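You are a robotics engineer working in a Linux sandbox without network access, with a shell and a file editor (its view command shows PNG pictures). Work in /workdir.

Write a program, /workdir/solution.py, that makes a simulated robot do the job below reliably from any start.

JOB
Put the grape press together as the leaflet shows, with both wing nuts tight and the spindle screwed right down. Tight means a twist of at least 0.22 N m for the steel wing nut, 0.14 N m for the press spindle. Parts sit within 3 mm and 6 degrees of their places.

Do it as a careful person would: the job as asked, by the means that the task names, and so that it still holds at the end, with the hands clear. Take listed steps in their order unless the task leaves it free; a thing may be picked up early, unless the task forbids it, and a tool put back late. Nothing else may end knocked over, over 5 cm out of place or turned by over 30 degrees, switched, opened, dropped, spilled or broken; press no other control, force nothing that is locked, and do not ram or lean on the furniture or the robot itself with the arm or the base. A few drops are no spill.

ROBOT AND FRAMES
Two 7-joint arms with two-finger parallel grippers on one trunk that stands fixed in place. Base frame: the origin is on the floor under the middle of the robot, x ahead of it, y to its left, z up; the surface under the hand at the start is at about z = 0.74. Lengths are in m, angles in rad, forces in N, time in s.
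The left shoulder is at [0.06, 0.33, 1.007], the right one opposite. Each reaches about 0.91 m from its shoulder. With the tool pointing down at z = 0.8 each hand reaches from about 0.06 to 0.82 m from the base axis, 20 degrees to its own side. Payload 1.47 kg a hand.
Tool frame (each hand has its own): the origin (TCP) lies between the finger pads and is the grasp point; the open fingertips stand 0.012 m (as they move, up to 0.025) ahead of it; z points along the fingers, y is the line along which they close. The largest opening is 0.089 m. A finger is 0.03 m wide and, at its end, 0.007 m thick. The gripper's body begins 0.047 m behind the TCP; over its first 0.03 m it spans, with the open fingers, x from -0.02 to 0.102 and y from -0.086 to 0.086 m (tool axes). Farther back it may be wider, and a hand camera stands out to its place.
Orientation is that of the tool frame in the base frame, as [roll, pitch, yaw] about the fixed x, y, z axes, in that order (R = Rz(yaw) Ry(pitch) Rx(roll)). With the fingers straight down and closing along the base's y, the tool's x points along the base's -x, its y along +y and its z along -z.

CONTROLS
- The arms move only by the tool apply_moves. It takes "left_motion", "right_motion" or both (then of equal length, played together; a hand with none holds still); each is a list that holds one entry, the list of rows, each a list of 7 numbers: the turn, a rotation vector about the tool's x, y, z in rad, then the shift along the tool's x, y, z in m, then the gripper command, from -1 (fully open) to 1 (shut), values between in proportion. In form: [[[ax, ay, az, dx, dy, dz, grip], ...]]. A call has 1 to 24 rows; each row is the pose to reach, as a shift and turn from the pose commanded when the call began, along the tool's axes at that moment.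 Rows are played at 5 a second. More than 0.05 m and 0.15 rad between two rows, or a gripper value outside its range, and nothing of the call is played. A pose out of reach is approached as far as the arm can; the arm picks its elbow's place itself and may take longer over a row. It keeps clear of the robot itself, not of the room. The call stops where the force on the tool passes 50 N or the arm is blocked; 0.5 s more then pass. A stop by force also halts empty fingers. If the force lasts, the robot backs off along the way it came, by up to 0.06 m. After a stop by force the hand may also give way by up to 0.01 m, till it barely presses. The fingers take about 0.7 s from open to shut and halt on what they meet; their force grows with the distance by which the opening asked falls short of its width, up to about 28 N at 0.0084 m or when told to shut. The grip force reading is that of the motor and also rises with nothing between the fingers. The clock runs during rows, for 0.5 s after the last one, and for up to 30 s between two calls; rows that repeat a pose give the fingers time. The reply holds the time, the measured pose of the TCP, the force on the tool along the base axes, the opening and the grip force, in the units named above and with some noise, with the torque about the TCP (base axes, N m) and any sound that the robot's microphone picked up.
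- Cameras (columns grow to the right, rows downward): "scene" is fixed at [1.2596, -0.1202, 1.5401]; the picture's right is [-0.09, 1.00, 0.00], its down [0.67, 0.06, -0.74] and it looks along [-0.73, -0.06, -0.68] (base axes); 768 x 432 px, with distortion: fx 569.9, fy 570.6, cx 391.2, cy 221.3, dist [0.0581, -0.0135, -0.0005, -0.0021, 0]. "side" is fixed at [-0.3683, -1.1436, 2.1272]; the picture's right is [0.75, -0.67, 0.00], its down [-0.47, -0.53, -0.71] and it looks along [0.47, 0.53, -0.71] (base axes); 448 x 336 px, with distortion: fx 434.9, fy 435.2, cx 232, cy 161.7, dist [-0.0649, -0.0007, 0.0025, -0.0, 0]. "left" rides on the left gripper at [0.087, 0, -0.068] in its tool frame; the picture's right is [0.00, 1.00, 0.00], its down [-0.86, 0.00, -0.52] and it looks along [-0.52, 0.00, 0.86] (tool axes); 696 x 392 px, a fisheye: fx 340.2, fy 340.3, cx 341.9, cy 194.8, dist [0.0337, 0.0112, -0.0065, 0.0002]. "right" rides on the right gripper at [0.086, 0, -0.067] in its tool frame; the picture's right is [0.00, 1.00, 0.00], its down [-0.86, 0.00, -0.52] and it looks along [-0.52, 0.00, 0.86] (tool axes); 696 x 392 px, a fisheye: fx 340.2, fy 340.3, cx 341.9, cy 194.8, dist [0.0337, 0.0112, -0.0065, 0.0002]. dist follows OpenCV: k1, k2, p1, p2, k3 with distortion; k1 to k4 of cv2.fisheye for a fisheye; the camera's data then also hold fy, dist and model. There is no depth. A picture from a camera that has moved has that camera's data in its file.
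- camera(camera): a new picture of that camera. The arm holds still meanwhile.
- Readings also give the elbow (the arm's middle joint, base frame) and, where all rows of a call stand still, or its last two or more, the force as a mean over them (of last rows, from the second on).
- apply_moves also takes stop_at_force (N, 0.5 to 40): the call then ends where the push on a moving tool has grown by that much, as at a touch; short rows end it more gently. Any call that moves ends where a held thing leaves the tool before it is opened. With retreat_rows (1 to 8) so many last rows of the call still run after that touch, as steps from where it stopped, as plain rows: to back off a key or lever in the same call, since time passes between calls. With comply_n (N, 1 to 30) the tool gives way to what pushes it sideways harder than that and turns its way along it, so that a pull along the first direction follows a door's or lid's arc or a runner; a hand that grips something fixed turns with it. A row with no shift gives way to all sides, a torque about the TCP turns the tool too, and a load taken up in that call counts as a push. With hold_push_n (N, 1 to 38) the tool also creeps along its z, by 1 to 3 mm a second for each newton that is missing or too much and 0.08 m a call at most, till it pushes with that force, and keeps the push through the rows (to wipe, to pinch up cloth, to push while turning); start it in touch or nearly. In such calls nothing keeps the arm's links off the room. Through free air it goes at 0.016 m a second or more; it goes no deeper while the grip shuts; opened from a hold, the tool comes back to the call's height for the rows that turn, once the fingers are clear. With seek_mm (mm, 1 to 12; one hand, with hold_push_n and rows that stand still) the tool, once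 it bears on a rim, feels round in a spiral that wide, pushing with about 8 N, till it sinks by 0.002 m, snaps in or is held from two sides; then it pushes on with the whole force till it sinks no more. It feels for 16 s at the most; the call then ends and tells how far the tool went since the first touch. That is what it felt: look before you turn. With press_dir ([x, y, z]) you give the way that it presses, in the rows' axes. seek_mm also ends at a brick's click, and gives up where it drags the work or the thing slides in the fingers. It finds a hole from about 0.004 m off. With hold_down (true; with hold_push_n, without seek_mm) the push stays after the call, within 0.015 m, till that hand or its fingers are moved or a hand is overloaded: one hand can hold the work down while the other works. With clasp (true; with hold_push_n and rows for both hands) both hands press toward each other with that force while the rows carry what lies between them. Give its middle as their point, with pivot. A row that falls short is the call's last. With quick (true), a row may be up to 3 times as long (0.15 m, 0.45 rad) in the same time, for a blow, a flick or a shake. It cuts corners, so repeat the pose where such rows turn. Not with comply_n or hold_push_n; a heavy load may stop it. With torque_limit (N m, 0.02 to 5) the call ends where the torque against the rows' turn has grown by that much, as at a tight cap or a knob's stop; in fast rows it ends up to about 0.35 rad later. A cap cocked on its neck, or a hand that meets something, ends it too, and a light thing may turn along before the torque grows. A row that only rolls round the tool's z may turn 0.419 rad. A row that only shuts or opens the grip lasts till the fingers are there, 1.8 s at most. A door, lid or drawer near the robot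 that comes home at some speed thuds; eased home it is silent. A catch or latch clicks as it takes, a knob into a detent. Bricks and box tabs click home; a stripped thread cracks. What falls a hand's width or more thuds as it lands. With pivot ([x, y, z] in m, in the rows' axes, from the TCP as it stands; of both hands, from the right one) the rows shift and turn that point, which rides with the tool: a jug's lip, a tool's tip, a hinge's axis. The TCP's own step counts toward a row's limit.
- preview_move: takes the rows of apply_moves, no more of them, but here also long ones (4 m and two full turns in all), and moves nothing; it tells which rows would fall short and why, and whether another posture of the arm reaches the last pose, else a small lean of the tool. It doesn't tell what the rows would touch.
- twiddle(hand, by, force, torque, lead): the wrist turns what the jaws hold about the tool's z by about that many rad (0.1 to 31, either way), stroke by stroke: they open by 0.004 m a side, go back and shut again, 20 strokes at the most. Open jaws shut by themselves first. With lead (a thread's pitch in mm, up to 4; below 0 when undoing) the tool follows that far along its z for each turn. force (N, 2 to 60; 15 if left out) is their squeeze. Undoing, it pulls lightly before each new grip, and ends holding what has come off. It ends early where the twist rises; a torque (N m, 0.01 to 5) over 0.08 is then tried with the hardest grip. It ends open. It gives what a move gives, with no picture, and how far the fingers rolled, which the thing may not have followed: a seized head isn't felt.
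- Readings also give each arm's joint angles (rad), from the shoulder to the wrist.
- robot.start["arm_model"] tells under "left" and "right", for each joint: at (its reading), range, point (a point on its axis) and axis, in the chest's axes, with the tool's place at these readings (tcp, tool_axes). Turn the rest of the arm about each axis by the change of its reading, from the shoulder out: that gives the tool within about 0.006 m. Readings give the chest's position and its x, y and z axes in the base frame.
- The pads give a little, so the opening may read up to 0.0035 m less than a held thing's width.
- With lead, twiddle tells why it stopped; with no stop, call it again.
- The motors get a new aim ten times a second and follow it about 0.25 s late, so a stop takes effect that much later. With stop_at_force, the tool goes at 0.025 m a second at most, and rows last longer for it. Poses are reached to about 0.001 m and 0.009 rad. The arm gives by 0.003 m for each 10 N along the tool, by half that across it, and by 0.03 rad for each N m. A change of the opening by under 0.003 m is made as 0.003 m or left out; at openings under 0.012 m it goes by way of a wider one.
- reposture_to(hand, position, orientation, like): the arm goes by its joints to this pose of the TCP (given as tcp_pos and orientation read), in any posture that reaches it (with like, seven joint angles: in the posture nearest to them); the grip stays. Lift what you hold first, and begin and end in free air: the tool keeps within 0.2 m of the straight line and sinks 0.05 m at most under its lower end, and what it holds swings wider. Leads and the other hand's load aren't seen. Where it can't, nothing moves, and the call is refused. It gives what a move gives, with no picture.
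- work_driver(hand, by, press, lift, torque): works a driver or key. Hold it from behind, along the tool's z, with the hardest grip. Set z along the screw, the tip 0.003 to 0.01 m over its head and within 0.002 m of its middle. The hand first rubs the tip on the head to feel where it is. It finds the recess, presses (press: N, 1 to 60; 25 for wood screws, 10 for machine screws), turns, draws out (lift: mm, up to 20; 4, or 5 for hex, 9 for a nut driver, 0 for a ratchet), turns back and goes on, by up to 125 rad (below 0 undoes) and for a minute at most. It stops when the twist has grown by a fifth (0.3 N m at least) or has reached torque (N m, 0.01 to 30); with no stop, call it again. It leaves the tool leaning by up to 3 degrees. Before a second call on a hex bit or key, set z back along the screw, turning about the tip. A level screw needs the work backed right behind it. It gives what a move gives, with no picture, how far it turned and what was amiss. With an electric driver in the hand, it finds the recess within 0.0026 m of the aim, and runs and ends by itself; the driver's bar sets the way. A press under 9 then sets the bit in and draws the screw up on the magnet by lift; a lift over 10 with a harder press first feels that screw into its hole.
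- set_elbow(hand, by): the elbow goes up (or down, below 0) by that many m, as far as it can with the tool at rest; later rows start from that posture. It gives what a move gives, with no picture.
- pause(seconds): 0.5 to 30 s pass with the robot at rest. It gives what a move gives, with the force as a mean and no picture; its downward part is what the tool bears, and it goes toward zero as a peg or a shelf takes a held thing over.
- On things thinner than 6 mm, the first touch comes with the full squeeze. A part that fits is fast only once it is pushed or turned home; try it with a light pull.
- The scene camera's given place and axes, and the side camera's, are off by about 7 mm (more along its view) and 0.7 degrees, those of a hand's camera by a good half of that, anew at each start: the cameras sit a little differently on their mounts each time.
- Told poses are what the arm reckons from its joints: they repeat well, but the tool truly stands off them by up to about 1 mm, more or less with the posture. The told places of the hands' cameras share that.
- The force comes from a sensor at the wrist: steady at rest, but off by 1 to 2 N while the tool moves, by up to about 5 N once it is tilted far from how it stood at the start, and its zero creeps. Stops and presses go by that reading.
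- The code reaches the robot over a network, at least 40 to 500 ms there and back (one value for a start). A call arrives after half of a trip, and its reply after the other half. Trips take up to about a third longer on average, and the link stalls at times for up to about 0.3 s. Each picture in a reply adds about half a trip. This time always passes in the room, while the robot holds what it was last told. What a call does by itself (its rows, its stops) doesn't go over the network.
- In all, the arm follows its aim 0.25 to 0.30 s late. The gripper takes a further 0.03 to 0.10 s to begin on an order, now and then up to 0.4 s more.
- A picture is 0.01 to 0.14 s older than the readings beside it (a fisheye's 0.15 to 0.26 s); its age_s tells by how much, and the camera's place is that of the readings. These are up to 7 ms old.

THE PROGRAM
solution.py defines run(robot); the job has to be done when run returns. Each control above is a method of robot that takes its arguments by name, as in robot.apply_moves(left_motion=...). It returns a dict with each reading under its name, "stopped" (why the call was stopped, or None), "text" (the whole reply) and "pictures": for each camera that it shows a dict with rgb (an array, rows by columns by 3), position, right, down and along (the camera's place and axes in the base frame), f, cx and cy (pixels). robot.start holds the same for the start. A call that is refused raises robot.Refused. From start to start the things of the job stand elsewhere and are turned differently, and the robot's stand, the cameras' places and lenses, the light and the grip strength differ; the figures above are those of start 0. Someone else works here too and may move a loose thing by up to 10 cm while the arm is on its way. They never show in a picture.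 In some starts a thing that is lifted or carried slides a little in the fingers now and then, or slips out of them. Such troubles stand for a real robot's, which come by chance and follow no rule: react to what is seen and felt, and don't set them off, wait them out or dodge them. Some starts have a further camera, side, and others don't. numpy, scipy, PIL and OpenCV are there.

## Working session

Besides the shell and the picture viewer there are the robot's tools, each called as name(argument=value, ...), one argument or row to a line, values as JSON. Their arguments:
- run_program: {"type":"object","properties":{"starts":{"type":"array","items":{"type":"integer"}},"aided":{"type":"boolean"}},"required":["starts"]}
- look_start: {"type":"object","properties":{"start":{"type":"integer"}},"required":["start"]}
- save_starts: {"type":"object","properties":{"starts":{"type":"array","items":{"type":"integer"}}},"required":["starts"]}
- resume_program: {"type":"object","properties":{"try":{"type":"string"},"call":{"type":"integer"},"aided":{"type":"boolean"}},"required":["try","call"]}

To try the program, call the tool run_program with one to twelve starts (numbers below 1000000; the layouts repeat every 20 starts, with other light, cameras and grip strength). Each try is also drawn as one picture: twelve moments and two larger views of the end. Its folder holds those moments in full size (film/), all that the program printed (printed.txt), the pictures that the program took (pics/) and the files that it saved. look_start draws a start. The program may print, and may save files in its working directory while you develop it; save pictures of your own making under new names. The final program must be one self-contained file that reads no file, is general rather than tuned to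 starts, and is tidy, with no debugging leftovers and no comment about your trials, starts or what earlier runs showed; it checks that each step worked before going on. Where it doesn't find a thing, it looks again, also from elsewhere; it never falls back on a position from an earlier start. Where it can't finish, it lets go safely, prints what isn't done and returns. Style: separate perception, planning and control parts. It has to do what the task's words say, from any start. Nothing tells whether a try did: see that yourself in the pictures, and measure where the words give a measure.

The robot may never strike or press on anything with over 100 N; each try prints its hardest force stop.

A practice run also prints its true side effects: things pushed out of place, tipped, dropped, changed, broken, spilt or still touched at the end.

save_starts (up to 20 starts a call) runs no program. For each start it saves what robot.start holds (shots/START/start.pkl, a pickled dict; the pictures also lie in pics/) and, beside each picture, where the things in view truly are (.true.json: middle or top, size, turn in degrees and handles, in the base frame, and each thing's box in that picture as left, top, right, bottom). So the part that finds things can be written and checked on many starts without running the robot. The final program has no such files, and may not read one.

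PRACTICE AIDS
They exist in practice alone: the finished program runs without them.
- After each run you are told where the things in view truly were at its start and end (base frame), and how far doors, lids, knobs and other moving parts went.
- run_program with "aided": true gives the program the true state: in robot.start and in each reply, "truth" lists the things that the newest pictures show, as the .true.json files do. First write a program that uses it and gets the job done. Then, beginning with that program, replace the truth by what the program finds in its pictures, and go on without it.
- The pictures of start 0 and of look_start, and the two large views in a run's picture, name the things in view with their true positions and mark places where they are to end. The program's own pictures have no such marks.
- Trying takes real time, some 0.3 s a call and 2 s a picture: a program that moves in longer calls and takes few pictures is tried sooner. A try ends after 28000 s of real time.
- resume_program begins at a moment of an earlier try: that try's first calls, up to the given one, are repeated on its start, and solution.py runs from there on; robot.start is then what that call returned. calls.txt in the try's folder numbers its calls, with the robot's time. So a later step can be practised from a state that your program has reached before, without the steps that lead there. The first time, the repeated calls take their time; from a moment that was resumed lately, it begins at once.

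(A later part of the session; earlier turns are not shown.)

```bash
cd /workdir; cat devtail.py build.py dev.py t41.py t32.py stats.py; ls runs
```

```text
# ---- dev only ----
import pickle as _pickle, time as _time, base64 as _b64, zlib as _zlib
np.set_printoptions(precision=3, suppress=True, linewidth=160)
STATE = None
_log = open('notes.txt', 'w')
def note(*w): print(*w, file=_log); _log.flush()
class Logged:
    def __init__(s, robot):
        s.r = robot; s.Refused = robot.Refused; s.start = dict(robot.start); s.f = open('log.pkl', 'wb'); s.n = 0; s.t0 = _time.time()
        if STATE:
            s.n = STATE['call']
            for k, v in STATE['start'].items(): s.start.setdefault(k, v)
        s.dump('start', {}, s.start)
    def dump(s, name, kw, rep):
        rep = dict(rep)
        rep['pictures'] = {c: {k: v for k, v in p.items() if k != 'rgb'} for c, p in rep.get('pictures', {}).items()}
        rep['real'] = _time.time() - s.t0; rep['call'] = s.n
        _pickle.dump((name, kw, rep), s.f); s.f.flush()
    def __getattr__(s, name):
        def call(**kw):
            s.n += 1
            try: rep = getattr(s.r, name)(**kw)
            except s.Refused as e:
                s.dump(name, kw, {'refused': str(e)}); note('REFUSED', name, e); raise
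            s.dump(name, kw, rep)
            odd = {k: v for k, v in rep.items() if k not in s.start and not any(w in k for w in ('joints allow', 'mean force', 'stops so far', 'taken', 'truth', 'every row', 'stopped in'))}
            if odd or rep.get('stopped'): note('  [%d] %s %s %s' % (s.n, name, (rep.get('stopped') or '')[:70], odd or ''))
            return rep
        return call
_KINDS = {k.name: k for k in list(globals().values()) if isinstance(k, Kind)}
_states = open('states.pkl', 'wb')
def _plain(x):
    if isinstance(x, np.ndarray): return ('nd', x.tolist())
    if isinstance(x, (list, tuple)): return [_plain(v) for v in x]
    if isinstance(x, dict): return {k: _plain(v) for k, v in x.items()}
    return x.item() if isinstance(x, np.generic) else x
def _unplain(x):
    if isinstance(x, tuple): return np.array(x[1])
    if isinstance(x, list): return [_unplain(v) for v in x]
    if isinstance(x, dict): return {k: _unplain(v) for k, v in x.items()}
    return x
def snapshot(job):
    h = job.hands; r = h.arms[0].robot; T = h.scene.things
    _pickle.dump(_plain(dict(call=r.n, start={k: v for k, v in r.start.items() if k != 'pictures' and k != 'truth'}, ground=h.scene.ground,
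        things=[(t.kind.name, t.frame, t.fitted) for t in T], close=[t.seen_close for t in T], busy=h.arm.side, failures=h.planner.failures,
        seats=[[T.index(s.thing) if s.thing in T else -1, s.tight, s.done] for st in job.steps for s in st],
        arms=[dict(error=a.mount.error, pairs=a.pairs, bias=a.bias, asked=a.asked_opening, aim=a.aim) for a in h.arms])), _states); _states.flush()
def restore(job):
    h = job.hands; S = _unplain(STATE); h.scene.things = []; h.scene.ground = S['ground'].astype(np.float32); h.planner.failures = S['failures']
    for (n, f, done), c in zip(S['things'], S['close']): t = Thing(_KINDS[n], f); t.fitted = done; t.seen_close = c; h.scene.things.append(t)
    for s, (i, s.tight, s.done) in zip([s for st in job.steps for s in st], S['seats']): s.thing = h.scene.things[i] if i >= 0 else None
    for a, d in zip(h.arms, S['arms']):
        a.mount.error, a.pairs, a.bias, a.asked_opening, a.aim = d['error'], d['pairs'], d['bias'], d['asked'], d['aim']; a.tool = pose(a.bias) @ a.reading
        if a.side == S['busy']: h.arm = a
    for a in h.arms:
        if np.linalg.norm((a.aim - a.tool)[:3, 3]) > 0.004: print('DIVERGED', a.side, (a.aim - a.tool)[:3, 3]); a.aim = a.tool
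"""build.py: final; build.py dev [run:call] [files...]: dev build"""
import glob,sys,pickle,re
s=''.join(open(f).read() for f in sorted(glob.glob('src/p*.py')))
args=sys.argv[1:]
if args:
    args.pop(0); s+=open('devtail.py').read()
    if args and ':' in args[0]:
        run,call=args.pop(0).split(':'); f=open(glob.glob(f'runs/{run}*/states.pkl')[0],'rb'); st=[]
        while True:
            try: st.append(pickle.load(f))
            except EOFError: break
        print('states at',[x['call'] for x in st]); x=st[-1] if call=='' else [x for x in st if x['call']==int(call)][-1]
        print('resume at call',x['call']); s+='STATE = %r\n'%x
    s+='\n'+''.join(open(f).read() for f in args)
else:
    s=s.replace('restore(job) if STATE else job.survey()','job.survey()')
    s=''.join(l for l in s.splitlines(True) if not re.match(r'\s*(note\(|(if not troubled: )?snapshot\(|robot = Logged)',l))
open('solution.py','w').write(s); print(len(s.splitlines()),'lines')
"""dev helpers: loads the src parts into this namespace"""
import glob, json, pickle, os, sys, time
from PIL import Image, ImageDraw
for _f in sorted(glob.glob('/workdir/src/p*.py')):
    exec(compile(open(_f).read(), _f, 'exec'))
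def note(*w): print(*w)
np.set_printoptions(precision=4, suppress=True, linewidth=160)
def br(a,g=0.7): return (255*(np.asarray(a)/255.)**g).astype(np.uint8)
def sheet(ims,cols,path='v/a.png'):
    ims=[Image.fromarray(i) if isinstance(i,np.ndarray) else i for i in ims]
    w=max(i.width for i in ims);h=max(i.height for i in ims)
    W=Image.new('RGB',(w*cols,h*((len(ims)+cols-1)//cols)))
    for k,i in enumerate(ims): W.paste(i,((k%cols)*w,(k//cols)*h))
    W.save(path)
def picture(path):
    path=path.replace('.png','').replace('.json','')
    d=json.load(open(path+'.json')); d['rgb']=np.array(Image.open(path+'.png').convert('RGB')); return d
def draw(view,bodies,k=3,size=None,g=0.7,pad=12,dots=True):
    uv=[view.project(carry(b.seen_frame(view),b.outline(view)[0])) for b in bodies]
    allp=np.concatenate(uv)
    if len(allp)==0: allp=np.array([[0,0],[695,391]])
    lo=(allp.min(0)-pad).astype(int); hi=(allp.max(0)+pad).astype(int)
    if size:
        c=(lo+hi)/2; h=int(max(hi-lo)/2); lo=(c-h).astype(int); hi=lo+2*h; k=size/(2*h)
    im=Image.fromarray(br(view.rgb,g)).crop((*lo,*hi)); im=im.resize((int(round(im.width*k)),int(round(im.height*k))),Image.BICUBIC); d=ImageDraw.Draw(im)
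    if dots:
      for i,p in enumerate(uv):
        for u,v in (p-lo+0.5)*k: d.rectangle((u-0.5,v-0.5,u+0.5,v+0.5),fill=[(0,255,0),(0,255,255),(255,255,0),(255,0,255)][i%4])
    return im
def energy(solids,frames_views,step=0.0015):
    "sum of edge contrast on the model's outline"
    tot=0;n=0
    for frame,v in frames_views:
        b=Body(solids,frame,np.ones(6),step=step); P,T=b.outline(v)
        if not len(P): continue
        P=carry(frame,P);T=T@frame[:3,:3].T
        a=v.project(P); nn=unit(v.project(P+1e-4*T)-a)[:,::-1]*(1,-1)
        ch=(v.read(v.tone,(a+nn*0.7)[None])-v.read(v.tone,(a-nn*0.7)[None]))[0]
        m=ch.mean(-1); c=np.sqrt(m**2+3*np.sum((ch-m[:,None])**2,-1))
        tot+=np.sum(c/(c+0.3)); n+=len(c)
    return tot/max(n,1)
def tune(make,dims,frames_views,span=0.002,rounds=2,keys=None):
    "coordinate search of dimensions"
    dims=dict(dims)
    for r in range(rounds):
        for k in keys or dims:
            xs=dims[k]+np.linspace(-span,span,9)/(1+2*r)
            e=np.array([energy(make(**{**dims,k:x}),frames_views) for x in xs]); i=int(e.argmax())
            x=xs[i]
            if 0<i<8: x+=(xs[1]-xs[0])*0.5*(e[i-1]-e[i+1])/(e[i-1]-2*e[i]+e[i+1])
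            dims[k]=round(float(x),5)
    return dims
def readlog(run):
    out=[]; f=open(f'{run}/log.pkl','rb')
    while True:
        try: out.append(pickle.load(f))
        except EOFError: break
    files=sorted(glob.glob(f'{run}/pics/*.png'),key=lambda p:int(os.path.basename(p).split('_')[0]))
    by={}
    for p in files: by.setdefault(p.split('_')[-1][:-4],[]).append(p)
    for name,kw,rep in out:
        for c,p in rep.get('pictures',{}).items(): p['file']=by[c].pop(0) if by.get(c) else None
    return out
def logviews(run,mounts=None,sel=None):
    "list of (call index, side, View)"
    mounts=mounts or {'left':Mount(),'right':Mount()}; out=[]; last=None
    for i,(name,kw,rep) in enumerate(readlog(run)):
        if 'left_tcp_pos' in rep: last=rep
        for c,p in rep.get('pictures',{}).items():
            if c in mounts and (sel is None or i in sel):
                p=dict(p); p['rgb']=np.array(Image.open(p['file']).convert('RGB'))
                tool=pose(last[c+'_tcp_pos'],Rotation.from_euler('xyz',last[c+'_orientation']).as_matrix())
                v=View(p,mounts[c],tool,placed(finger_screens(last[c+'_width']),tool)); v.opening=last[c+'_width']; v.call=i; v.side=c; out.append(v)
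    return out
def logviews(run,mounts=None,sel=None,cam=None):
    "Views of a run; view.tool from the camera's place"
    mounts=mounts or {'left':Mount(),'right':Mount()}; out=[]; last=None
    L=readlog(run)
    files=sorted(glob.glob(f'{run}/pics/*.png'),key=lambda p:int(os.path.basename(p).split('_')[0]))
    for c in ('left','right'):
        ps=[r['pictures'][c] for n,k,r in L if c in r.get('pictures',{})]; fs=[f for f in files if f.endswith(c+'.png')]
        for p,f in zip(ps[::-1],fs[::-1]): p['file']=f
    for i,(name,kw,rep) in enumerate(L):
        if 'left_tcp_pos' in rep: last=rep
        for c,p in rep.get('pictures',{}).items():
            call=rep.get('call',i)
            if c in mounts and (sel is None or call in sel) and p.get('file'):
                p=dict(p); p['rgb']=np.array(Image.open(p['file']).convert('RGB'))
                tool=pose(last[c+'_tcp_pos'],Rotation.from_euler('xyz',last[c+'_orientation']).as_matrix())
                v=View(p,mounts[c],tool,[]); v.reading=tool
                if cam: v.tool=v.told@inverse(cam[c])
                v.screens=placed(finger_screens(last[c+'_width']),v.tool); v.opening=last[c+'_width']; v.call=call; v.side=c; out.append(v)
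    return out
def states(run):
    f=open(f'{run}/states.pkl','rb'); st=[]
    def un(x):
        if isinstance(x,tuple): return np.array(x[1])
        if isinstance(x,list): return [un(v) for v in x]
        if isinstance(x,dict): return {k:un(v) for k,v in x.items()}
        return x
    while True:
        try: st.append(un(pickle.load(f)))
        except EOFError: return st
KINDS={k.name:k for k in list(globals().values()) if isinstance(k,Kind)}
def loadrun(run,sel=None,state=-1):
    "scene and views, calibrated as in the run's state"
    S=states(run)[state]; M={};cam={}
    for h,d in zip(('left','right'),S['arms']):
        M[h]=Mount(); M[h].error=d['error']; a=object.__new__(Arm); a.pairs=d['pairs']; cam[h]=a.camera_on_tool()
    sc=Scene(); sc.ground=S['ground'].astype(np.float32)
    for n,f,done in S['things']: t=Thing(KINDS[n],f); t.fitted=done; sc.things.append(t)
    return sc,logviews(run,M,sel,cam)
def truth(n):
    T={}
    for f in glob.glob(f'/workdir/shots/{n%20}/pics/*.true.json'):
        for t in json.load(open(f))['things']: T[(t['name'],tuple(t['centre']))]=t
    return list(T.values())
def survey(n,run='022'):
    "views by side, tool poses as the program would have them"
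    M={'left':Mount(),'right':Mount()}; S=states(f'runs/{run}_start{n}')[0]; cam={}
    for h,d in zip(('left','right'),S['arms']):
        a=object.__new__(Arm); a.pairs=d['pairs']; cam[h]=a.camera_on_tool()
    V=[v for v in logviews(f'runs/{run}_start{n}',M,None,cam) if 0<v.call<=S['call']]
    return M,V
def calsurvey(n):
    M,V=survey(n); f,e=pickle.load(open(f'/workdir/v/cal{n}.pkl','rb'))
    for h in M: M[h].error=e[h]
    return f,M,V
def overlay(view,things,k=1,g=0.7):
    im=Image.fromarray(br(view.rgb,g)); im=im.resize((int(im.width*k),int(im.height*k)),Image.BICUBIC); d=ImageDraw.Draw(im)
    for i,t in enumerate(things):
        p=view.project(visible_edges(placed(t.kind.solids,t.frame),view.eye,0.004,view.screens)[0])
        for u,v in (p[view.inside(p)]+0.5)*k: d.point((u,v),fill=[(0,255,0),(0,255,255),(255,255,0),(255,0,255)][i%4])
    return im
def loadscene(n):
    sc=Scene(); sc.things=[Thing(KINDS[k],f) for k,f in pickle.load(open(f'/workdir/v/scene{n}.pkl','rb'))]; return sc
def closeup(V,kind,frame,count=3,size=200,dots=True,screens=()):
    pts=carry(frame,kind.core); vs=sorted([v for v in V if v.inside(v.project(pts),10).all() and not any(s.hides(pts,v.eye).any() for s in v.screens)],key=lambda v:np.linalg.norm(v.eye-pts.mean(0)))[:count]
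    return [draw(v,[Body(kind.solids,frame,np.ones(6),screens=screens)],size=size,dots=dots) for v in vs]+[Image.new('RGB',(size,size))]*(count-len(vs))
from t32 import *
def tests(run,M):
    st=states(run); L=readlog(run); cams=[r['call'] for nm,k,r in L if nm=='camera']
    takes=[(l.split()[1],int(l.split()[-1])) for l in open(run+'/notes.txt') if l.startswith('  take') and l.split()[1] in('stave','plate')]; out=[]
    for name,c in takes[:12]:
        c2=[x for x in cams if x>c][0]; sc,v=at(run,c2)
        if apart(v.tool,sc.base.frame)>.1: continue
        kind=KINDS[name]; t=min(sc.loose(kind),key=lambda t:apart(t.frame,at(run,c)[1].tool) if 0 else 0); v.mount=M[v.side]
        v.screens+=placed([Cylinder(.05 if name=='plate' else .02,0,.09)],v.tool@turn(X,math.pi)@shift(z=-.1)); out.append((sc,v))
    return out
def evaluate(w,T,base,M):
    s=w+' %s'%(1000*(base[:2,3]-np.round(base[:2,3]/.025)*.025)).round(1)
    for h in ('left','right'):
        D=[]
        for sc,v in T:
            if v.side==h:
                sc.move(sc.base,base); f,su=sc.refine([sc.base],[v],(.003,.003,.003,0,0,.01),(4,3,2,1.5,1))[0]; D.append(np.r_[1000*(f-base)[:3,3],su])
        if D: D=np.array(D); s+=' | %s n%d mean %s sd %s %s'%(h[0],len(D),D.mean(0).round(1)[:3],D.std(0).round(1)[:3],(1000*M[h].error).round(1))
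    print(s,flush=True)
def newcal(sc,V,sep=True):
    others=sc.without(sc.base); 
    for m in dict.fromkeys(v.mount for v in V):
        own=[v for v in V if v.mount is m]
        sc.base.frame=align_mounts([Clues(v) for v in own],sc.base.frame); calibrate(sc,own)
if __name__=='__main__':
  for run in sys.argv[1:]:
    st=states(run); c0=st[0]['call']; sc,V=loadrun(run,range(1,c0+1),0); M={v.side:v.mount for v in V}; T=tests(run,M); print(run)
    evaluate(' old',T,sc.base.frame,M); t0=time.time()
    newcal(sc,V); evaluate(' new',T,sc.base.frame,M)
from dev import *
def at(run,call):
    "scene as of the last state before the call, and the view of that call"
    st=states(run); k=max(i for i,s in enumerate(st) if s['call']<call); sc,V=loadrun(run,range(call,call+3),k); return sc,V[0]
def camcalls(run,a,b): return [r['call'] for n,k,r in readlog(run) if n=='camera' and a<=r['call']<=b]
if __name__=='__main__':
  ims=[]
  for n,c in ((1,235),(1,247),(1,260),(0,238),(2,323),(3,282)):
    run=f'runs/024_start{n}'; sc,v=at(run,camcalls(run,c+1,c+9)[0]); ims.append(overlay(v,[sc.base],1))
  sheet(ims,2)
  ims=[]
  for n,c in ((0,431),(0,448),(2,323),(3,421),(3,282),(2,302)):
    run=f'runs/024_start{n}'; sc,v=at(run,c); t=min(sc.loose(NUT),key=lambda t:apart(t.frame,v.tool)); r,f=find_closely(sc,v,t)
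    ims+=[draw(v,[Body(NUT.solids,f,RESTING)],size=300,dots=d,pad=25) for d in (0,1)]
  sheet(ims,4,'v/b.png')
"""compact per-part summary of notes"""
import sys,re,glob
for d in sys.argv[1:]:
    print('==',d); line=''
    for l in open(d+'/notes.txt'):
        w=l.replace('[',' ').replace(']',' ').split()
        if not w or w[0] in('stock','carrier') or w[0].isdigit(): continue
        f=lambda xs:','.join('%.1f'%float(x) for x in xs)
        if w[0]=='take':
            if line: print(line)
            i=w.index('grip'); m=w.index('moved'); line='%s %s g%s r%s mv%s c%s'%(w[1][:5],w[i-1][0],w[i+1],w[i+5],f(w[m+1:m+3]),w[-1])
            if w[1] in('wing','spindle'): break
        elif w[0]=='pinch': line+=' w%.1f'%(1000*float(w[4]))
        elif w[:2]==['in','hand']: line+=' ih%s(%s,%s,%.2f)'%(w[2],f(w[3:4]),f(w[5:6]),float(w[7]))
        elif w[0]=='base' and line: line+=' b%s(%s)'%(w[1],f(w[2:5]))
        elif w[0] in('lowered','sought'): line+=' %s%.1f'%(w[0][0],1000*float(w[2]))
        elif w[0]=='seated?': line+=' S%s(%s)'%(w[1],f(w[2:5]))
        elif w[0] in('TROUBLE','located'): line+=' '+l.strip()[:60]
002_start3
003_start0
004_start0
005_start0
006_start0
007_start1
007_start8
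008_start0
009_start0
010_start0
011_start0
012_start0
013_start0
013_start20
014_start0
015_start0
016_start0
017_start0
018_start0
019_start0
020_start0
021_start0
022_start0
022_start1
022_start10
022_start11
022_start2
022_start3
022_start4
022_start5
022_start6
022_start7
022_start8
022_start9
023_start0
023_start1
023_start2
023_start3
024_start0
024_start1
024_start2
024_start3
025_start12
025_start13
025_start14
025_start15
```

```bash
cd /workdir; for s in 12 13 14 15; do echo == $s; grep -n -A70 "spindle" runs/025_start$s/notes.txt | sed -n '1,1p' >/dev/null; awk '/take spindle|located spindle/{f=1} f' runs/025_start$s/notes.txt | cut -c1-190 | head -60; done
```

```text
== 12
  located spindle 0.51 [ 0.637 -0.399  0.763] up [-0.021  0.985 -0.17 ] was [ 0.636 -0.4    0.761] t 1221.7
  [544] apply_moves stopped in row 10 (right hand): the force on the tool changed by as mu 
  shove spindle [-0.046  0.019  0.   ] gap 0.0003
  located spindle 0.47 [ 0.61  -0.378  0.76 ] up [-0.016  0.991 -0.136] was [ 0.591 -0.38   0.763] t 1269.0
  take spindle right grip False cost 5.9 rating 0.53 moved [-1.409 -1.521 -0.   ] t 1289.0 j3 0.2 call 556
    pinch gap -0.0000 width 0.0199 [ 0.4  -0.12  0.56]
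    in hand 0.76 [-0.221 -0.31  -4.199] [ 0.     0.039 -0.005]
    in hand 0.80 [-1.07  -0.08  -5.017] [ 0.     0.056 -0.001]
  [563] apply_moves stopped in row 8 (right hand): the force on the tool changed by as muc 
    set down gap 0.0022 [0.1 0.1 0. ]
  take spindle left grip 0 cost 1.8 rating 0.45 moved [0.155 1.573 0.   ] t 1321.2 j3 2.2 call 570
    pinch gap -0.0002 width 0.0199 [-0.19 -3.14  1.73]
  [573] apply_moves stopped in row 1 (left hand): the held thing left the tool; the comman 
TROUBLE the spindle slipped out of the fingers call 573
  located spindle 0.50 [ 0.673 -0.239  0.75 ] up [-0.  1. -0.] was [ 0.659 -0.249  0.779] t 1356.5
  take spindle left grip 0 cost 2.0 rating 0.53 moved [-0.474  4.096  0.   ] t 1377.1 j3 2.1 call 588
    pinch gap -0.0002 width 0.0199 [ 0.07 -2.29  1.72]
    in hand 0.82 [-0.725 -0.257  1.156] [ 0.    -0.012 -0.009]
  [593] apply_moves stopped in row 7 (left hand): the held thing left the tool; the comman 
TROUBLE the spindle slipped out of the fingers call 593
  located spindle 0.26 [ 0.708 -0.164  0.894] up [ 0.678  0.694 -0.241] was [ 0.663 -0.214  0.918] t 1414.7
  stock spindle 0.47 [ 0.503 -0.388  0.744] -1.01 [ 0.341 -0.935  0.099]
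  located spindle 0.50 [ 0.502 -0.388  0.746] up [ 0.349 -0.931  0.11 ] was [ 0.503 -0.388  0.744] t 1541.4
  shove spindle [0.031 0.074 0.   ] gap 0.0007
  located spindle 0.49 [ 0.525 -0.272  0.75 ] up [-0.  1.  0.] was [ 0.533 -0.314  0.746] t 1582.5
  take spindle right grip False cost 6.0 rating 0.61 moved [-1.009 -0.076  0.   ] t 1601.1 j3 0.2 call 663
    pinch gap -0.0010 width 0.0195 [0.09 0.15 0.76]
    in hand 0.69 [ 0.096  0.181 -1.217] [-0.    -0.006 -0.003]
    in hand 0.69 [0.165 0.703 0.004] [-0.     0.009 -0.01 ]
    set down gap 0.0014 [0.5 0.  1.7]
  take spindle right grip 0 cost 1.8 rating 0.60 moved [ 0.996 -1.554  0.   ] t 1626.4 j3 1.0 call 675
    pinch gap 0.0003 width 0.0199 [-1.27  0.38  1.32]
    in hand 0.85 [-0.175  0.503  0.594] [-0.    -0.009  0.018]
    in hand 0.76 [-0.485  0.845  0.752] [-0.    -0.017  0.032]
    base 0.89 [ 0.258  0.341 -0.063]
    lowered gap -0.0001 [ 1.4  0.2 -1.9]
    seated? 0.54 [ 0.241 -0.514  0.066] [ 0.003 -0.001  3.093]
    seated? 0.69 [-0.631  0.497 -3.949] [-0.003 -0.001  3.072]
    stroke 0 h -0.0039 w 0.0141 [0.4 1.3 4.2] [ 0.07 -0.09  0.01] j7 1.24 True
    stroke 1 h -0.0039 w 0.0141 [-1.3 -1.3  8.6] [-0.04  0.15  0.05] j7 1.05 True
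    stroke 2 h -0.0039 w 0.0141 [-0.8 -1.6  5.6] [-0.04  0.06  0.02] j7 1.06 True
    stroke 3 h -0.0039 w 0.0141 [-0.1 -1.3  7.6] [0.02 0.15 0.04] j7 1.09 True
    stroke 4 h -0.0039 w 0.0141 [-2.1 -0.6  8.3] [-0.02  0.16  0.04] j7 1.11 True
    stroke 5 h -0.0039 w 0.0141 [-0.9 -0.6  7.9] [-0.03  0.21  0.05] j7 1.12 True
    stroke 6 h -0.0039 w 0.0141 [-0.5 -0.8  7.6] [0.01 0.18 0.02] j7 1.13 True
    stroke 7 h -0.0039 w 0.0141 [-1.1 -1.3  6.4] [0.03 0.12 0.04] j7 1.14 True
    seated? 0.61 [ 0.24  -0.032  1.624] [-0.002 -0.005  2.65 ]
    seated? 0.66 [ 0.303 -0.208 -1.16 ] [-0.    -0.002  2.637]
    stroke 0 h -0.0012 w 0.0141 [-1.  -0.5  5.2] [-0.02 -0.04  0.05] j7 1.16 True
    stroke 1 h -0.0012 w 0.0141 [0.3 0.  5.6] [-0.07  0.05  0.02] j7 1.17 True
    stroke 2 h -0.0012 w 0.0141 [ 0.5 -1.2  4. ] [-0.04  0.11  0.02] j7 1.17 True
    stroke 3 h -0.0012 w 0.0141 [-0.2 -0.5  6.5] [-0.03 -0.01  0.03] j7 1.17 True
    stroke 4 h -0.0012 w 0.0141 [ 0.2 -0.4  3.8] [0.03 0.02 0.03] j7 1.17 True
    stroke 5 h -0.0012 w 0.0141 [1.6 0.1 4. ] [-0.09 -0.03  0.  ] j7 1.18 True
    stroke 6 h -0.0012 w 0.0141 [ 0.2 -0.8  3.4] [-0.09 -0.02  0.01] j7 1.18 True
    stroke 7 h -0.0012 w 0.0141 [-0.1  0.1  3. ] [-0.04 -0.01  0.02] j7 1.18 True
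    seated? 0.65 [ 0.639  0.074 -2.685] [ 0.002 -0.002  2.555]
== 13
  located spindle 0.45 [ 0.642 -0.521  0.751] up [ 0.177 -0.983  0.039] was [ 0.644 -0.521  0.753] t 1392.2
  take spindle right grip False cost 9.2 rating 0.42 moved [ 0.572 -3.042 -0.   ] t 1408.0 j3 0.1 call 609
    pinch gap -0.0001 width 0.0116 [-0.82 -1.02  0.13]
TROUBLE the fingers did not get hold of the spindle call 611
  located spindle 0.44 [ 0.642 -0.524  0.751] up [ 0.132 -0.991  0.022] was [ 0.643 -0.524  0.751] t 1433.1
  take spindle right grip False cost 9.8 rating 0.52 moved [-3.184  1.954 -0.   ] t 1448.8 j3 -0.0 call 621
    pinch gap 0.0002 width 0.0167 [ 0.03 -0.88  2.01]
TROUBLE the fingers did not get hold of the spindle call 623
  located spindle 0.44 [ 0.642 -0.524  0.751] up [ 0.157 -0.988  0.014] was [ 0.639 -0.522  0.751] t 1474.1
  take spindle right grip False cost 9.8 rating 0.48 moved [ 0.531 -2.698  0.   ] t 1490.4 j3 -0.2 call 633
  [634] apply_moves stopped in row 10 (right hand): the force on the tool changed by as mu 
    pinch gap 0.0022 width 0.0196 [ 0.04 -1.3  -0.17]
    in hand 0.69 [-1.173 -0.245 -2.658] [-0.     0.061 -0.003]
    in hand 0.75 [-1.234 -0.183 -2.407] [-0.     0.059 -0.003]
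  [641] apply_moves stopped in row 7 (right hand): the force on the tool changed by as muc 
    set down gap 0.0062 [ 0.4 -1.   0. ]
  take spindle left grip 0 cost 4.1 rating 0.50 moved [-4.957  2.369  0.   ] t 1523.4 j3 2.2 call 648
    pinch gap -0.0009 width 0.0199 [-2.42 -0.14  1.18]
    in hand 0.89 [ 0.188 -0.126 -0.119] [-0.     0.001 -0.005]
    in hand 0.82 [ 0.316 -0.178 -0.542] [ 0.     0.003 -0.007]
    base 0.65 [ 0.704 -0.307  0.091]
  carrier base 0.48 [-1.769  0.365 -0.   ]
    in hand 0.78 [ 0.516 -0.236 -0.992] [ 0.     0.005 -0.008]
    base 0.79 [ 0.521  1.228 -0.113]
    lowered gap -0.0000 [-1.   1.4  0. ]
    seated? 0.50 [ 0.871  0.066 -0.871] [0.004 0.004 0.033]
    seated? 0.39 [ 0.18   0.379 13.59 ] [0.004 0.001 3.031]
TROUBLE the fingers did not get hold of the spindle call 673
  carrier base 0.36 [ 1.71  -1.717  0.   ]
  located spindle 0.50 [ 0.568 -0.075  0.851] up [0.067 0.277 0.958] was [ 0.574 -0.05   0.858] t 1607.6
    seated? 0.44 [0.53  0.361 2.972] [ 0.004 -0.006  2.9  ]
    seated? 0.57 [0.025 1.506 1.664] [ 0.     0.003 -0.122]
    stroke 0 h 0.0017 w 0.0141 [0.2 0.5 0.3] [-0.04  0.    0.  ] j7 1.23 True
    stroke 1 h 0.0015 w 0.0141 [1.3 0.8 2.3] [-0.01 -0.09  0.  ] j7 1.06 True
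    stroke 2 h 0.0003 w 0.0141 [ 0.3 -0.2  4.8] [0.   0.03 0.01] j7 1.05 True
    stroke 3 h 0.0000 w 0.0141 [ 1.1 -0.5  4.8] [-0.03 -0.04  0.03] j7 1.06 True
    stroke 4 h 0.0000 w 0.0141 [0.9 0.3 4.5] [-0.01 -0.05  0.01] j7 1.07 True
    stroke 5 h 0.0000 w 0.0141 [ 1.1 -0.6  4.6] [-0.04 -0.05  0.01] j7 1.08 True
    stroke 6 h 0.0000 w 0.0141 [ 1.5 -0.1  4.5] [0.02 0.01 0.02] j7 1.09 True
    stroke 7 h 0.0000 w 0.0141 [-0.4  0.1  4.9] [-0.03  0.1   0.02] j7 1.07 True
    stroke 8 h 0.0000 w 0.0141 [ 0.  -0.4  4.4] [-0.01  0.04  0.02] j7 1.07 True
    stroke 9 h 0.0000 w 0.0141 [1.5 0.7 3.9] [0.04 0.03 0.02] j7 1.08 True
    seated? 0.61 [0.603 0.204 2.463] [-0.    -0.004  2.671]
    seated? 0.62 [0.761 0.166 3.578] [-0.001 -0.005  2.671]
    stroke 0 h 0.0036 w 0.0141 [0.9 0.2 4.9] [-0.06 -0.07  0.02] j7 1.09 True
    stroke 1 h 0.0023 w 0.0141 [ 1.1 -1.1  4.9] [-0.01 -0.12  0.01] j7 1.10 True
    stroke 2 h 0.0010 w 0.0141 [ 0.1 -0.6  3.5] [0.   0.04 0.02] j7 1.10 True
    stroke 3 h 0.0000 w 0.0141 [ 0.  -0.5  2.9] [0.02 0.04 0.01] j7 1.10 True
    stroke 4 h 0.0000 w 0.0141 [ 0.1 -0.3  3.1] [0.02 0.04 0.02] j7 1.10 True
    stroke 5 h 0.0000 w 0.0141 [ 0.  -0.6  5.9] [0.03 0.03 0.03] j7 1.11 True
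    stroke 6 h 0.0000 w 0.0141 [ 1.  -1.1  5.4] [-0.15  0.04  0.04] j7 1.11 True
    stroke 7 h 0.0000 w 0.0141 [ 1.5 -0.1  2.8] [-0.06 -0.08  0.01] j7 1.12 True
    stroke 8 h 0.0000 w 0.0141 [-0.3 -0.1  3.3] [0.02 0.01 0.01] j7 1.11 True
    stroke 9 h 0.0000 w 0.0141 [ 0.5 -0.3  3.3] [0.   0.03 0.01] j7 1.11 True
    stroke 10 h 0.0000 w 0.0141 [-0.2 -0.6  3.2] [0.   0.01 0.  ] j7 1.12 True
    seated? 0.57 [ 0.201 -0.291  2.86 ] [0.001 0.002 2.492]
    seated? 0.54 [ 0.165 -0.337  2.569] [0.002 0.002 2.489]
    stroke 0 h 0.0026 w 0.0141 [ 0.6 -1.4  5.4] [-0.18 -0.02  0.04] j7 1.13 True
    stroke 1 h 0.0013 w 0.0141 [ 0.2 -0.6  5.6] [ 0.01 -0.01  0.03] j7 1.13 True
    stroke 2 h 0.0001 w 0.0141 [0.8 0.6 3.3] [ 0.01 -0.01  0.02] j7 1.13 True
== 14
  located spindle 0.57 [ 0.783 -0.581  0.75 ] up [ 0.115 -0.993  0.016] was [ 0.785 -0.583  0.751] t 1112.7
  shove spindle [-0.074 -0.031  0.   ] gap -0.0003
  located spindle 0.55 [ 0.712 -0.604  0.751] up [ 0.162  0.987 -0.01 ] was [ 0.709 -0.611  0.75 ] t 1154.8
  take spindle right grip False cost 6.3 rating 0.59 moved [-0.927  2.129  0.   ] t 1168.7 j3 -0.3 call 542
    pinch gap -0.0004 width 0.0196 [ 0.38 -0.37 -0.13]
    in hand 0.74 [ 0.063  0.236 -3.749] [0.    0.036 0.003]
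    in hand 0.71 [-0.492  0.228 -3.779] [0.    0.045 0.003]
  [549] apply_moves stopped in row 8 (right hand): the force on the tool changed by as muc 
    set down gap 0.0030 [ 0.1 -0.3 -0.1]
  take spindle left grip 0 cost 1.9 rating 0.49 moved [-2.418  2.998 -0.   ] t 1196.8 j3 1.9 call 556
    pinch gap 0.0003 width 0.0199 [0.17 1.   2.03]
    in hand 0.84 [-1.417 -0.212 -0.463] [ 0.    -0.034 -0.007]
    in hand 0.80 [-0.446 -0.153 -1.72 ] [ 0.    -0.019 -0.005]
    base 0.88 [ 0.421 -0.254 -0.117]
    lowered gap -0.0001 [ 0.3  1.1 -1.3]
    seated? 0.52 [-0.106  0.349 -1.44 ] [-0.002  0.005  0.037]
    seated? 0.66 [-0.151  0.153 -2.535] [-0.001 -0.002  0.145]
    stroke 0 h -0.0025 w 0.0139 [-0.2  0.3  2.4] [-0.02  0.01  0.01] j7 1.20 True
    stroke 1 h -0.0025 w 0.0139 [0.  0.  5.5] [0.02 0.03 0.03] j7 1.11 True
    stroke 2 h -0.0025 w 0.0139 [ 0.4 -0.5  4.8] [0.1  0.13 0.02] j7 1.10 True
    stroke 3 h -0.0025 w 0.0139 [-0.2  1.   4.8] [-0.04  0.04  0.04] j7 1.10 True
    stroke 4 h -0.0025 w 0.0139 [0.2 0.  4.7] [0.03 0.03 0.03] j7 1.10 True
    stroke 5 h -0.0025 w 0.0139 [-1.3 -1.2  5.2] [-0.01  0.08  0.03] j7 1.12 True
    stroke 6 h -0.0025 w 0.0139 [-0.2 -0.7  6.4] [0.06 0.04 0.04] j7 1.13 True
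    stroke 7 h -0.0025 w 0.0139 [ 1.4 -0.4  4.8] [-0.03  0.    0.02] j7 1.12 True
    seated? 0.67 [ 0.75  -0.126 -1.438] [ 0.002 -0.002  2.292]
    seated? 0.66 [ 0.446 -0.621 -2.791] [0.003 0.001 2.296]
    stroke 0 h -0.0028 w 0.0139 [-0.6  0.3  6.4] [-0.02  0.06  0.03] j7 1.12 True
    stroke 1 h -0.0028 w 0.0139 [-0.6 -0.3  5.2] [0.01 0.12 0.03] j7 1.13 True
    stroke 2 h -0.0028 w 0.0139 [-1.4 -0.6  5.9] [ 0.01 -0.06  0.03] j7 1.13 True
    stroke 3 h -0.0028 w 0.0139 [-0.8  0.8  5.9] [0.14 0.08 0.02] j7 1.13 True
    stroke 4 h -0.0028 w 0.0139 [-0.9 -0.5  5. ] [-0.01 -0.02  0.04] j7 1.14 True
    stroke 5 h -0.0028 w 0.0139 [-0.9 -0.6  6.8] [0.03 0.05 0.03] j7 1.13 True
    stroke 6 h -0.0028 w 0.0139 [ 0.9 -0.1  5.9] [0.01 0.08 0.04] j7 1.13 True
    stroke 7 h -0.0028 w 0.0139 [-0.2  0.2  6.1] [ 0.02 -0.01  0.02] j7 1.13 True
    seated? 0.65 [ 0.454 -0.79  -3.985] [ 0.002 -0.002  2.226]
    seated? 0.66 [ 0.478 -0.647 -3.432] [ 0.002 -0.004  2.228]
    stroke 0 h -0.0034 w 0.0139 [-1.8 -0.3  4.9] [-0.04  0.16  0.04] j7 1.13 True
    stroke 1 h -0.0034 w 0.0139 [-1.3  0.1  6.3] [-0.09  0.1   0.03] j7 1.13 True
    stroke 2 h -0.0034 w 0.0139 [-1.9  0.   7.7] [0.   0.08 0.03] j7 1.14 True
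    stroke 3 h -0.0034 w 0.0139 [-1.   0.   7.6] [-0.04  0.06  0.04] j7 1.14 True
    stroke 4 h -0.0034 w 0.0139 [ 0.3 -0.7  8.1] [-0.07  0.06  0.05] j7 1.14 True
    stroke 5 h -0.0034 w 0.0139 [ 0.7 -1.1  7.7] [-0.15  0.04  0.07] j7 1.14 True
    stroke 6 h -0.0034 w 0.0139 [ 0.  -1.   6.4] [-0.11  0.12  0.02] j7 1.14 True
    stroke 7 h -0.0034 w 0.0139 [ 0.2 -1.2  6.5] [-0.05  0.06  0.04] j7 1.13 True
    seated? 0.68 [ 0.736 -0.457 -3.167] [ 0.004 -0.002  2.225]
    seated? 0.68 [ 0.638 -0.289 -3.126] [ 0.004 -0.002  2.225]
    stroke 0 h -0.0031 w 0.0139 [-1.9  0.4  6.1] [0.04 0.01 0.03] j7 1.12 True
    stroke 1 h -0.0031 w 0.0139 [1.3 0.2 5.4] [0.01 0.   0.03] j7 1.14 True
    stroke 2 h -0.0031 w 0.0139 [-0.3  0.7  4.6] [0.2  0.01 0.01] j7 1.14 True
    stroke 3 h -0.0031 w 0.0139 [ 0.4 -0.1  6. ] [-0.02  0.07  0.03] j7 1.14 True
    stroke 4 h -0.0031 w 0.0139 [-0.7  0.   5.7] [0.1  0.07 0.03] j7 1.14 True
    stroke 5 h -0.0031 w 0.0139 [0.4 0.5 5.3] [-0.01  0.03  0.03] j7 1.14 True
    stroke 6 h -0.0031 w 0.0139 [-0.2  0.1  5.4] [-0.02  0.05  0.03] j7 1.14 True
    stroke 7 h -0.0031 w 0.0139 [0.4 0.1 6.3] [-0.06  0.07  0.02] j7 1.14 True
    seated? 0.65 [ 0.359 -0.676 -2.408] [ 0.003 -0.001  2.22 ]
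    seated? 0.66 [ 0.46  -0.637 -3.091] [0.004 0.002 2.218]
    stroke 0 h -0.0031 w 0.0139 [-0.9 -0.3  5.5] [-0.05  0.18  0.05] j7 1.14 True
    stroke 1 h -0.0031 w 0.0139 [-0.5 -0.4  6.1] [0.02 0.04 0.02] j7 1.14 True
    stroke 2 h -0.0031 w 0.0139 [-0.5  0.5  5.2] [-0.01 -0.06  0.04] j7 1.14 True
== 15
  located spindle 0.23 [0.964 0.505 0.754] up [ 0.928 -0.173  0.329] was [0.951 0.508 0.753] t 1280.0
  stock spindle 0.42 [ 0.599 -0.558  0.745] -2.75 [-0.333  0.936  0.116]
  located spindle 0.44 [ 0.598 -0.558  0.747] up [ 0.305 -0.949  0.08 ] was [ 0.599 -0.558  0.745] t 1392.7
  take spindle right grip False cost 9.4 rating 0.56 moved [ 2.154  0.668 -0.   ] t 1407.5 j3 0.3 call 609
    pinch gap -0.0000 width 0.0087 [-0.27 -0.76 -0.33]
    in hand 0.69 [-1.131  0.227 -6.384] [0.001 0.186 0.008]
    in hand 0.71 [-2.387 -0.147 -9.414] [ 0.001  0.414 -0.006]
  [616] apply_moves  {'right hand out of reach, approached as far as the arm can': 'row 1 (row 1: the arm is stretched; short by 0.005 m and 0.087 rad)'}
    set down gap 0.0282 [ 2.2 -0.4  1.2]
  take spindle left grip 0 cost 2.6 rating 0.48 moved [1.356 0.63  0.   ] t 1437.3 j3 2.0 call 622
    pinch gap 0.0006 width 0.0200 [2.02 0.14 1.98]
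    in hand 0.74 [-11.565  -1.017   5.888] [ 0.003 -0.121 -0.035]
    in hand 0.62 [-8.994 -0.96   4.882] [ 0.002 -0.076 -0.035]
    base 0.85 [ 0.592  0.091 -0.262]
  [629] apply_moves stopped in row 6 (left hand): the force on the tool changed by as much 
    lowered gap 0.0394 [ 0.4 -1.6  1.1]
  [630] apply_moves stopped in row 2 (left hand): it sank and bears again, or is held from {'the left tool went since the first touch': [-0.0018, -0.0082, -0.0455]}
    sought gap -0.0061 [ 0.14 -1.29  3.79]
    seated? 0.51 [ 0.238  0.328 40.274] [-0.001 -0.     1.615]
TROUBLE the spindle is not seen in its place call 633
  carrier base 0.44 [ 0.011 -0.296 -0.   ]
  located spindle 0.57 [ 0.673 -0.109  0.843] up [-0.008 -0.098  0.995] was [ 0.673 -0.109  0.858] t 1498.1
    seated? 0.57 [-0.349  0.197 -2.445] [-0.001 -0.004 -0.02 ]
    seated? 0.62 [-0.095  0.187 -0.17 ] [-0.004 -0.    -0.043]
    stroke 0 h -0.0002 w 0.0140 [ 0.4 -0.9  1.8] [0.   0.05 0.  ] j7 1.22 True
    stroke 1 h -0.0002 w 0.0140 [ 1.3 -0.9  3.5] [-0.08 -0.02  0.02] j7 1.11 True
    stroke 2 h -0.0002 w 0.0140 [1.2 0.9 2.4] [-0.03 -0.07  0.01] j7 1.10 True
    stroke 3 h -0.0002 w 0.0140 [0.3 0.9 3. ] [0.03 0.   0.  ] j7 1.11 True
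    stroke 4 h -0.0002 w 0.0140 [ 0.4 -0.1  5.2] [-0.1  -0.03  0.02] j7 1.10 True
    stroke 5 h -0.0002 w 0.0140 [0.7 0.1 5.4] [-0.06  0.07  0.04] j7 1.11 True
    stroke 6 h -0.0002 w 0.0140 [2.1 0.4 5.5] [-0.06 -0.03  0.01] j7 1.10 True
    stroke 7 h -0.0002 w 0.0140 [1.1 0.9 5. ] [ 0.01 -0.01  0.02] j7 1.10 True
    seated? 0.59 [ 0.112 -0.295 -1.325] [0.002 0.002 2.513]
    seated? 0.62 [ 0.562 -0.326 -4.298] [0.005 0.003 2.524]
TROUBLE the spindle is not seen on its thread call 704
  carrier base 0.47 [-0.086  0.108 -0.   ]
  located spindle 0.52 [ 0.671 -0.097  0.842] up [0.065 0.005 0.998] was [ 0.675 -0.099  0.843] t 1657.3
    seated? 0.50 [-0.093 -0.075 -2.001] [0.003 0.003 2.514]
    seated? 0.61 [ 0.308 -0.157 -1.611] [-0.    -0.003  2.559]
    stroke 0 h -0.0016 w 0.0140 [-0.2 -0.1  3.7] [0.04 0.04 0.01] j7 1.10 True
    stroke 1 h -0.0016 w 0.0140 [0.3 0.  3.2] [ 0.05 -0.02  0.01] j7 1.11 True
    stroke 2 h -0.0016 w 0.0140 [ 1.1 -0.7  4.1] [ 0.03 -0.01  0.02] j7 1.10 True
    stroke 3 h -0.0016 w 0.0140 [1.  0.4 2.6] [-0.03  0.06  0.03] j7 1.10 True
    stroke 4 h -0.0016 w 0.0140 [ 0.5 -0.6  4.8] [-0.06  0.04  0.03] j7 1.10 True
    stroke 5 h -0.0016 w 0.0140 [ 0.4 -0.2  2.7] [-0.02  0.   -0.01] j7 1.09 True
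    stroke 6 h -0.0016 w 0.0140 [0.6 0.  3.6] [-0.05  0.01  0.02] j7 1.10 True
    stroke 7 h -0.0016 w 0.0140 [ 1.  -0.7  2.8] [-0.03  0.    0.01] j7 1.08 True
    seated? 0.62 [ 0.062 -0.548 -2.756] [0.001 0.    2.543]
    seated? 0.57 [-0.039 -0.57  -2.254] [ 0.001 -0.005  2.532]
    stroke 0 h -0.0023 w 0.0140 [ 0.  -0.3  2.7] [-0.01 -0.02  0.02] j7 1.09 True
    stroke 1 h -0.0023 w 0.0140 [-0.7  0.4  4.9] [-0.01  0.07  0.03] j7 1.10 True
    stroke 2 h -0.0023 w 0.0140 [0.  0.1 5.2] [-0.11 -0.01  0.02] j7 1.10 True
    stroke 3 h -0.0023 w 0.0140 [ 1.  -0.1  3. ] [ 0.01 -0.03  0.02] j7 1.10 True
    stroke 4 h -0.0023 w 0.0140 [-0.2  0.1  4.7] [-0.07  0.06  0.02] j7 1.10 True
    stroke 5 h -0.0023 w 0.0140 [0.1 0.  3. ] [0.01 0.03 0.03] j7 1.09 True
    stroke 6 h -0.0023 w 0.0140 [0.8 0.4 3.2] [-0.1  -0.02  0.01] j7 1.08 True
    stroke 7 h -0.0023 w 0.0140 [-0.6 -0.1  5.2] [-0.07 -0.01  0.02] j7 1.09 True
    seated? 0.61 [ 0.803  0.184 -3.62 ] [0.003 0.004 2.502]
    seated? 0.59 [ 0.686  0.215 -4.314] [0.003 0.001 2.517]
TROUBLE the spindle is not seen on its thread call 833
```

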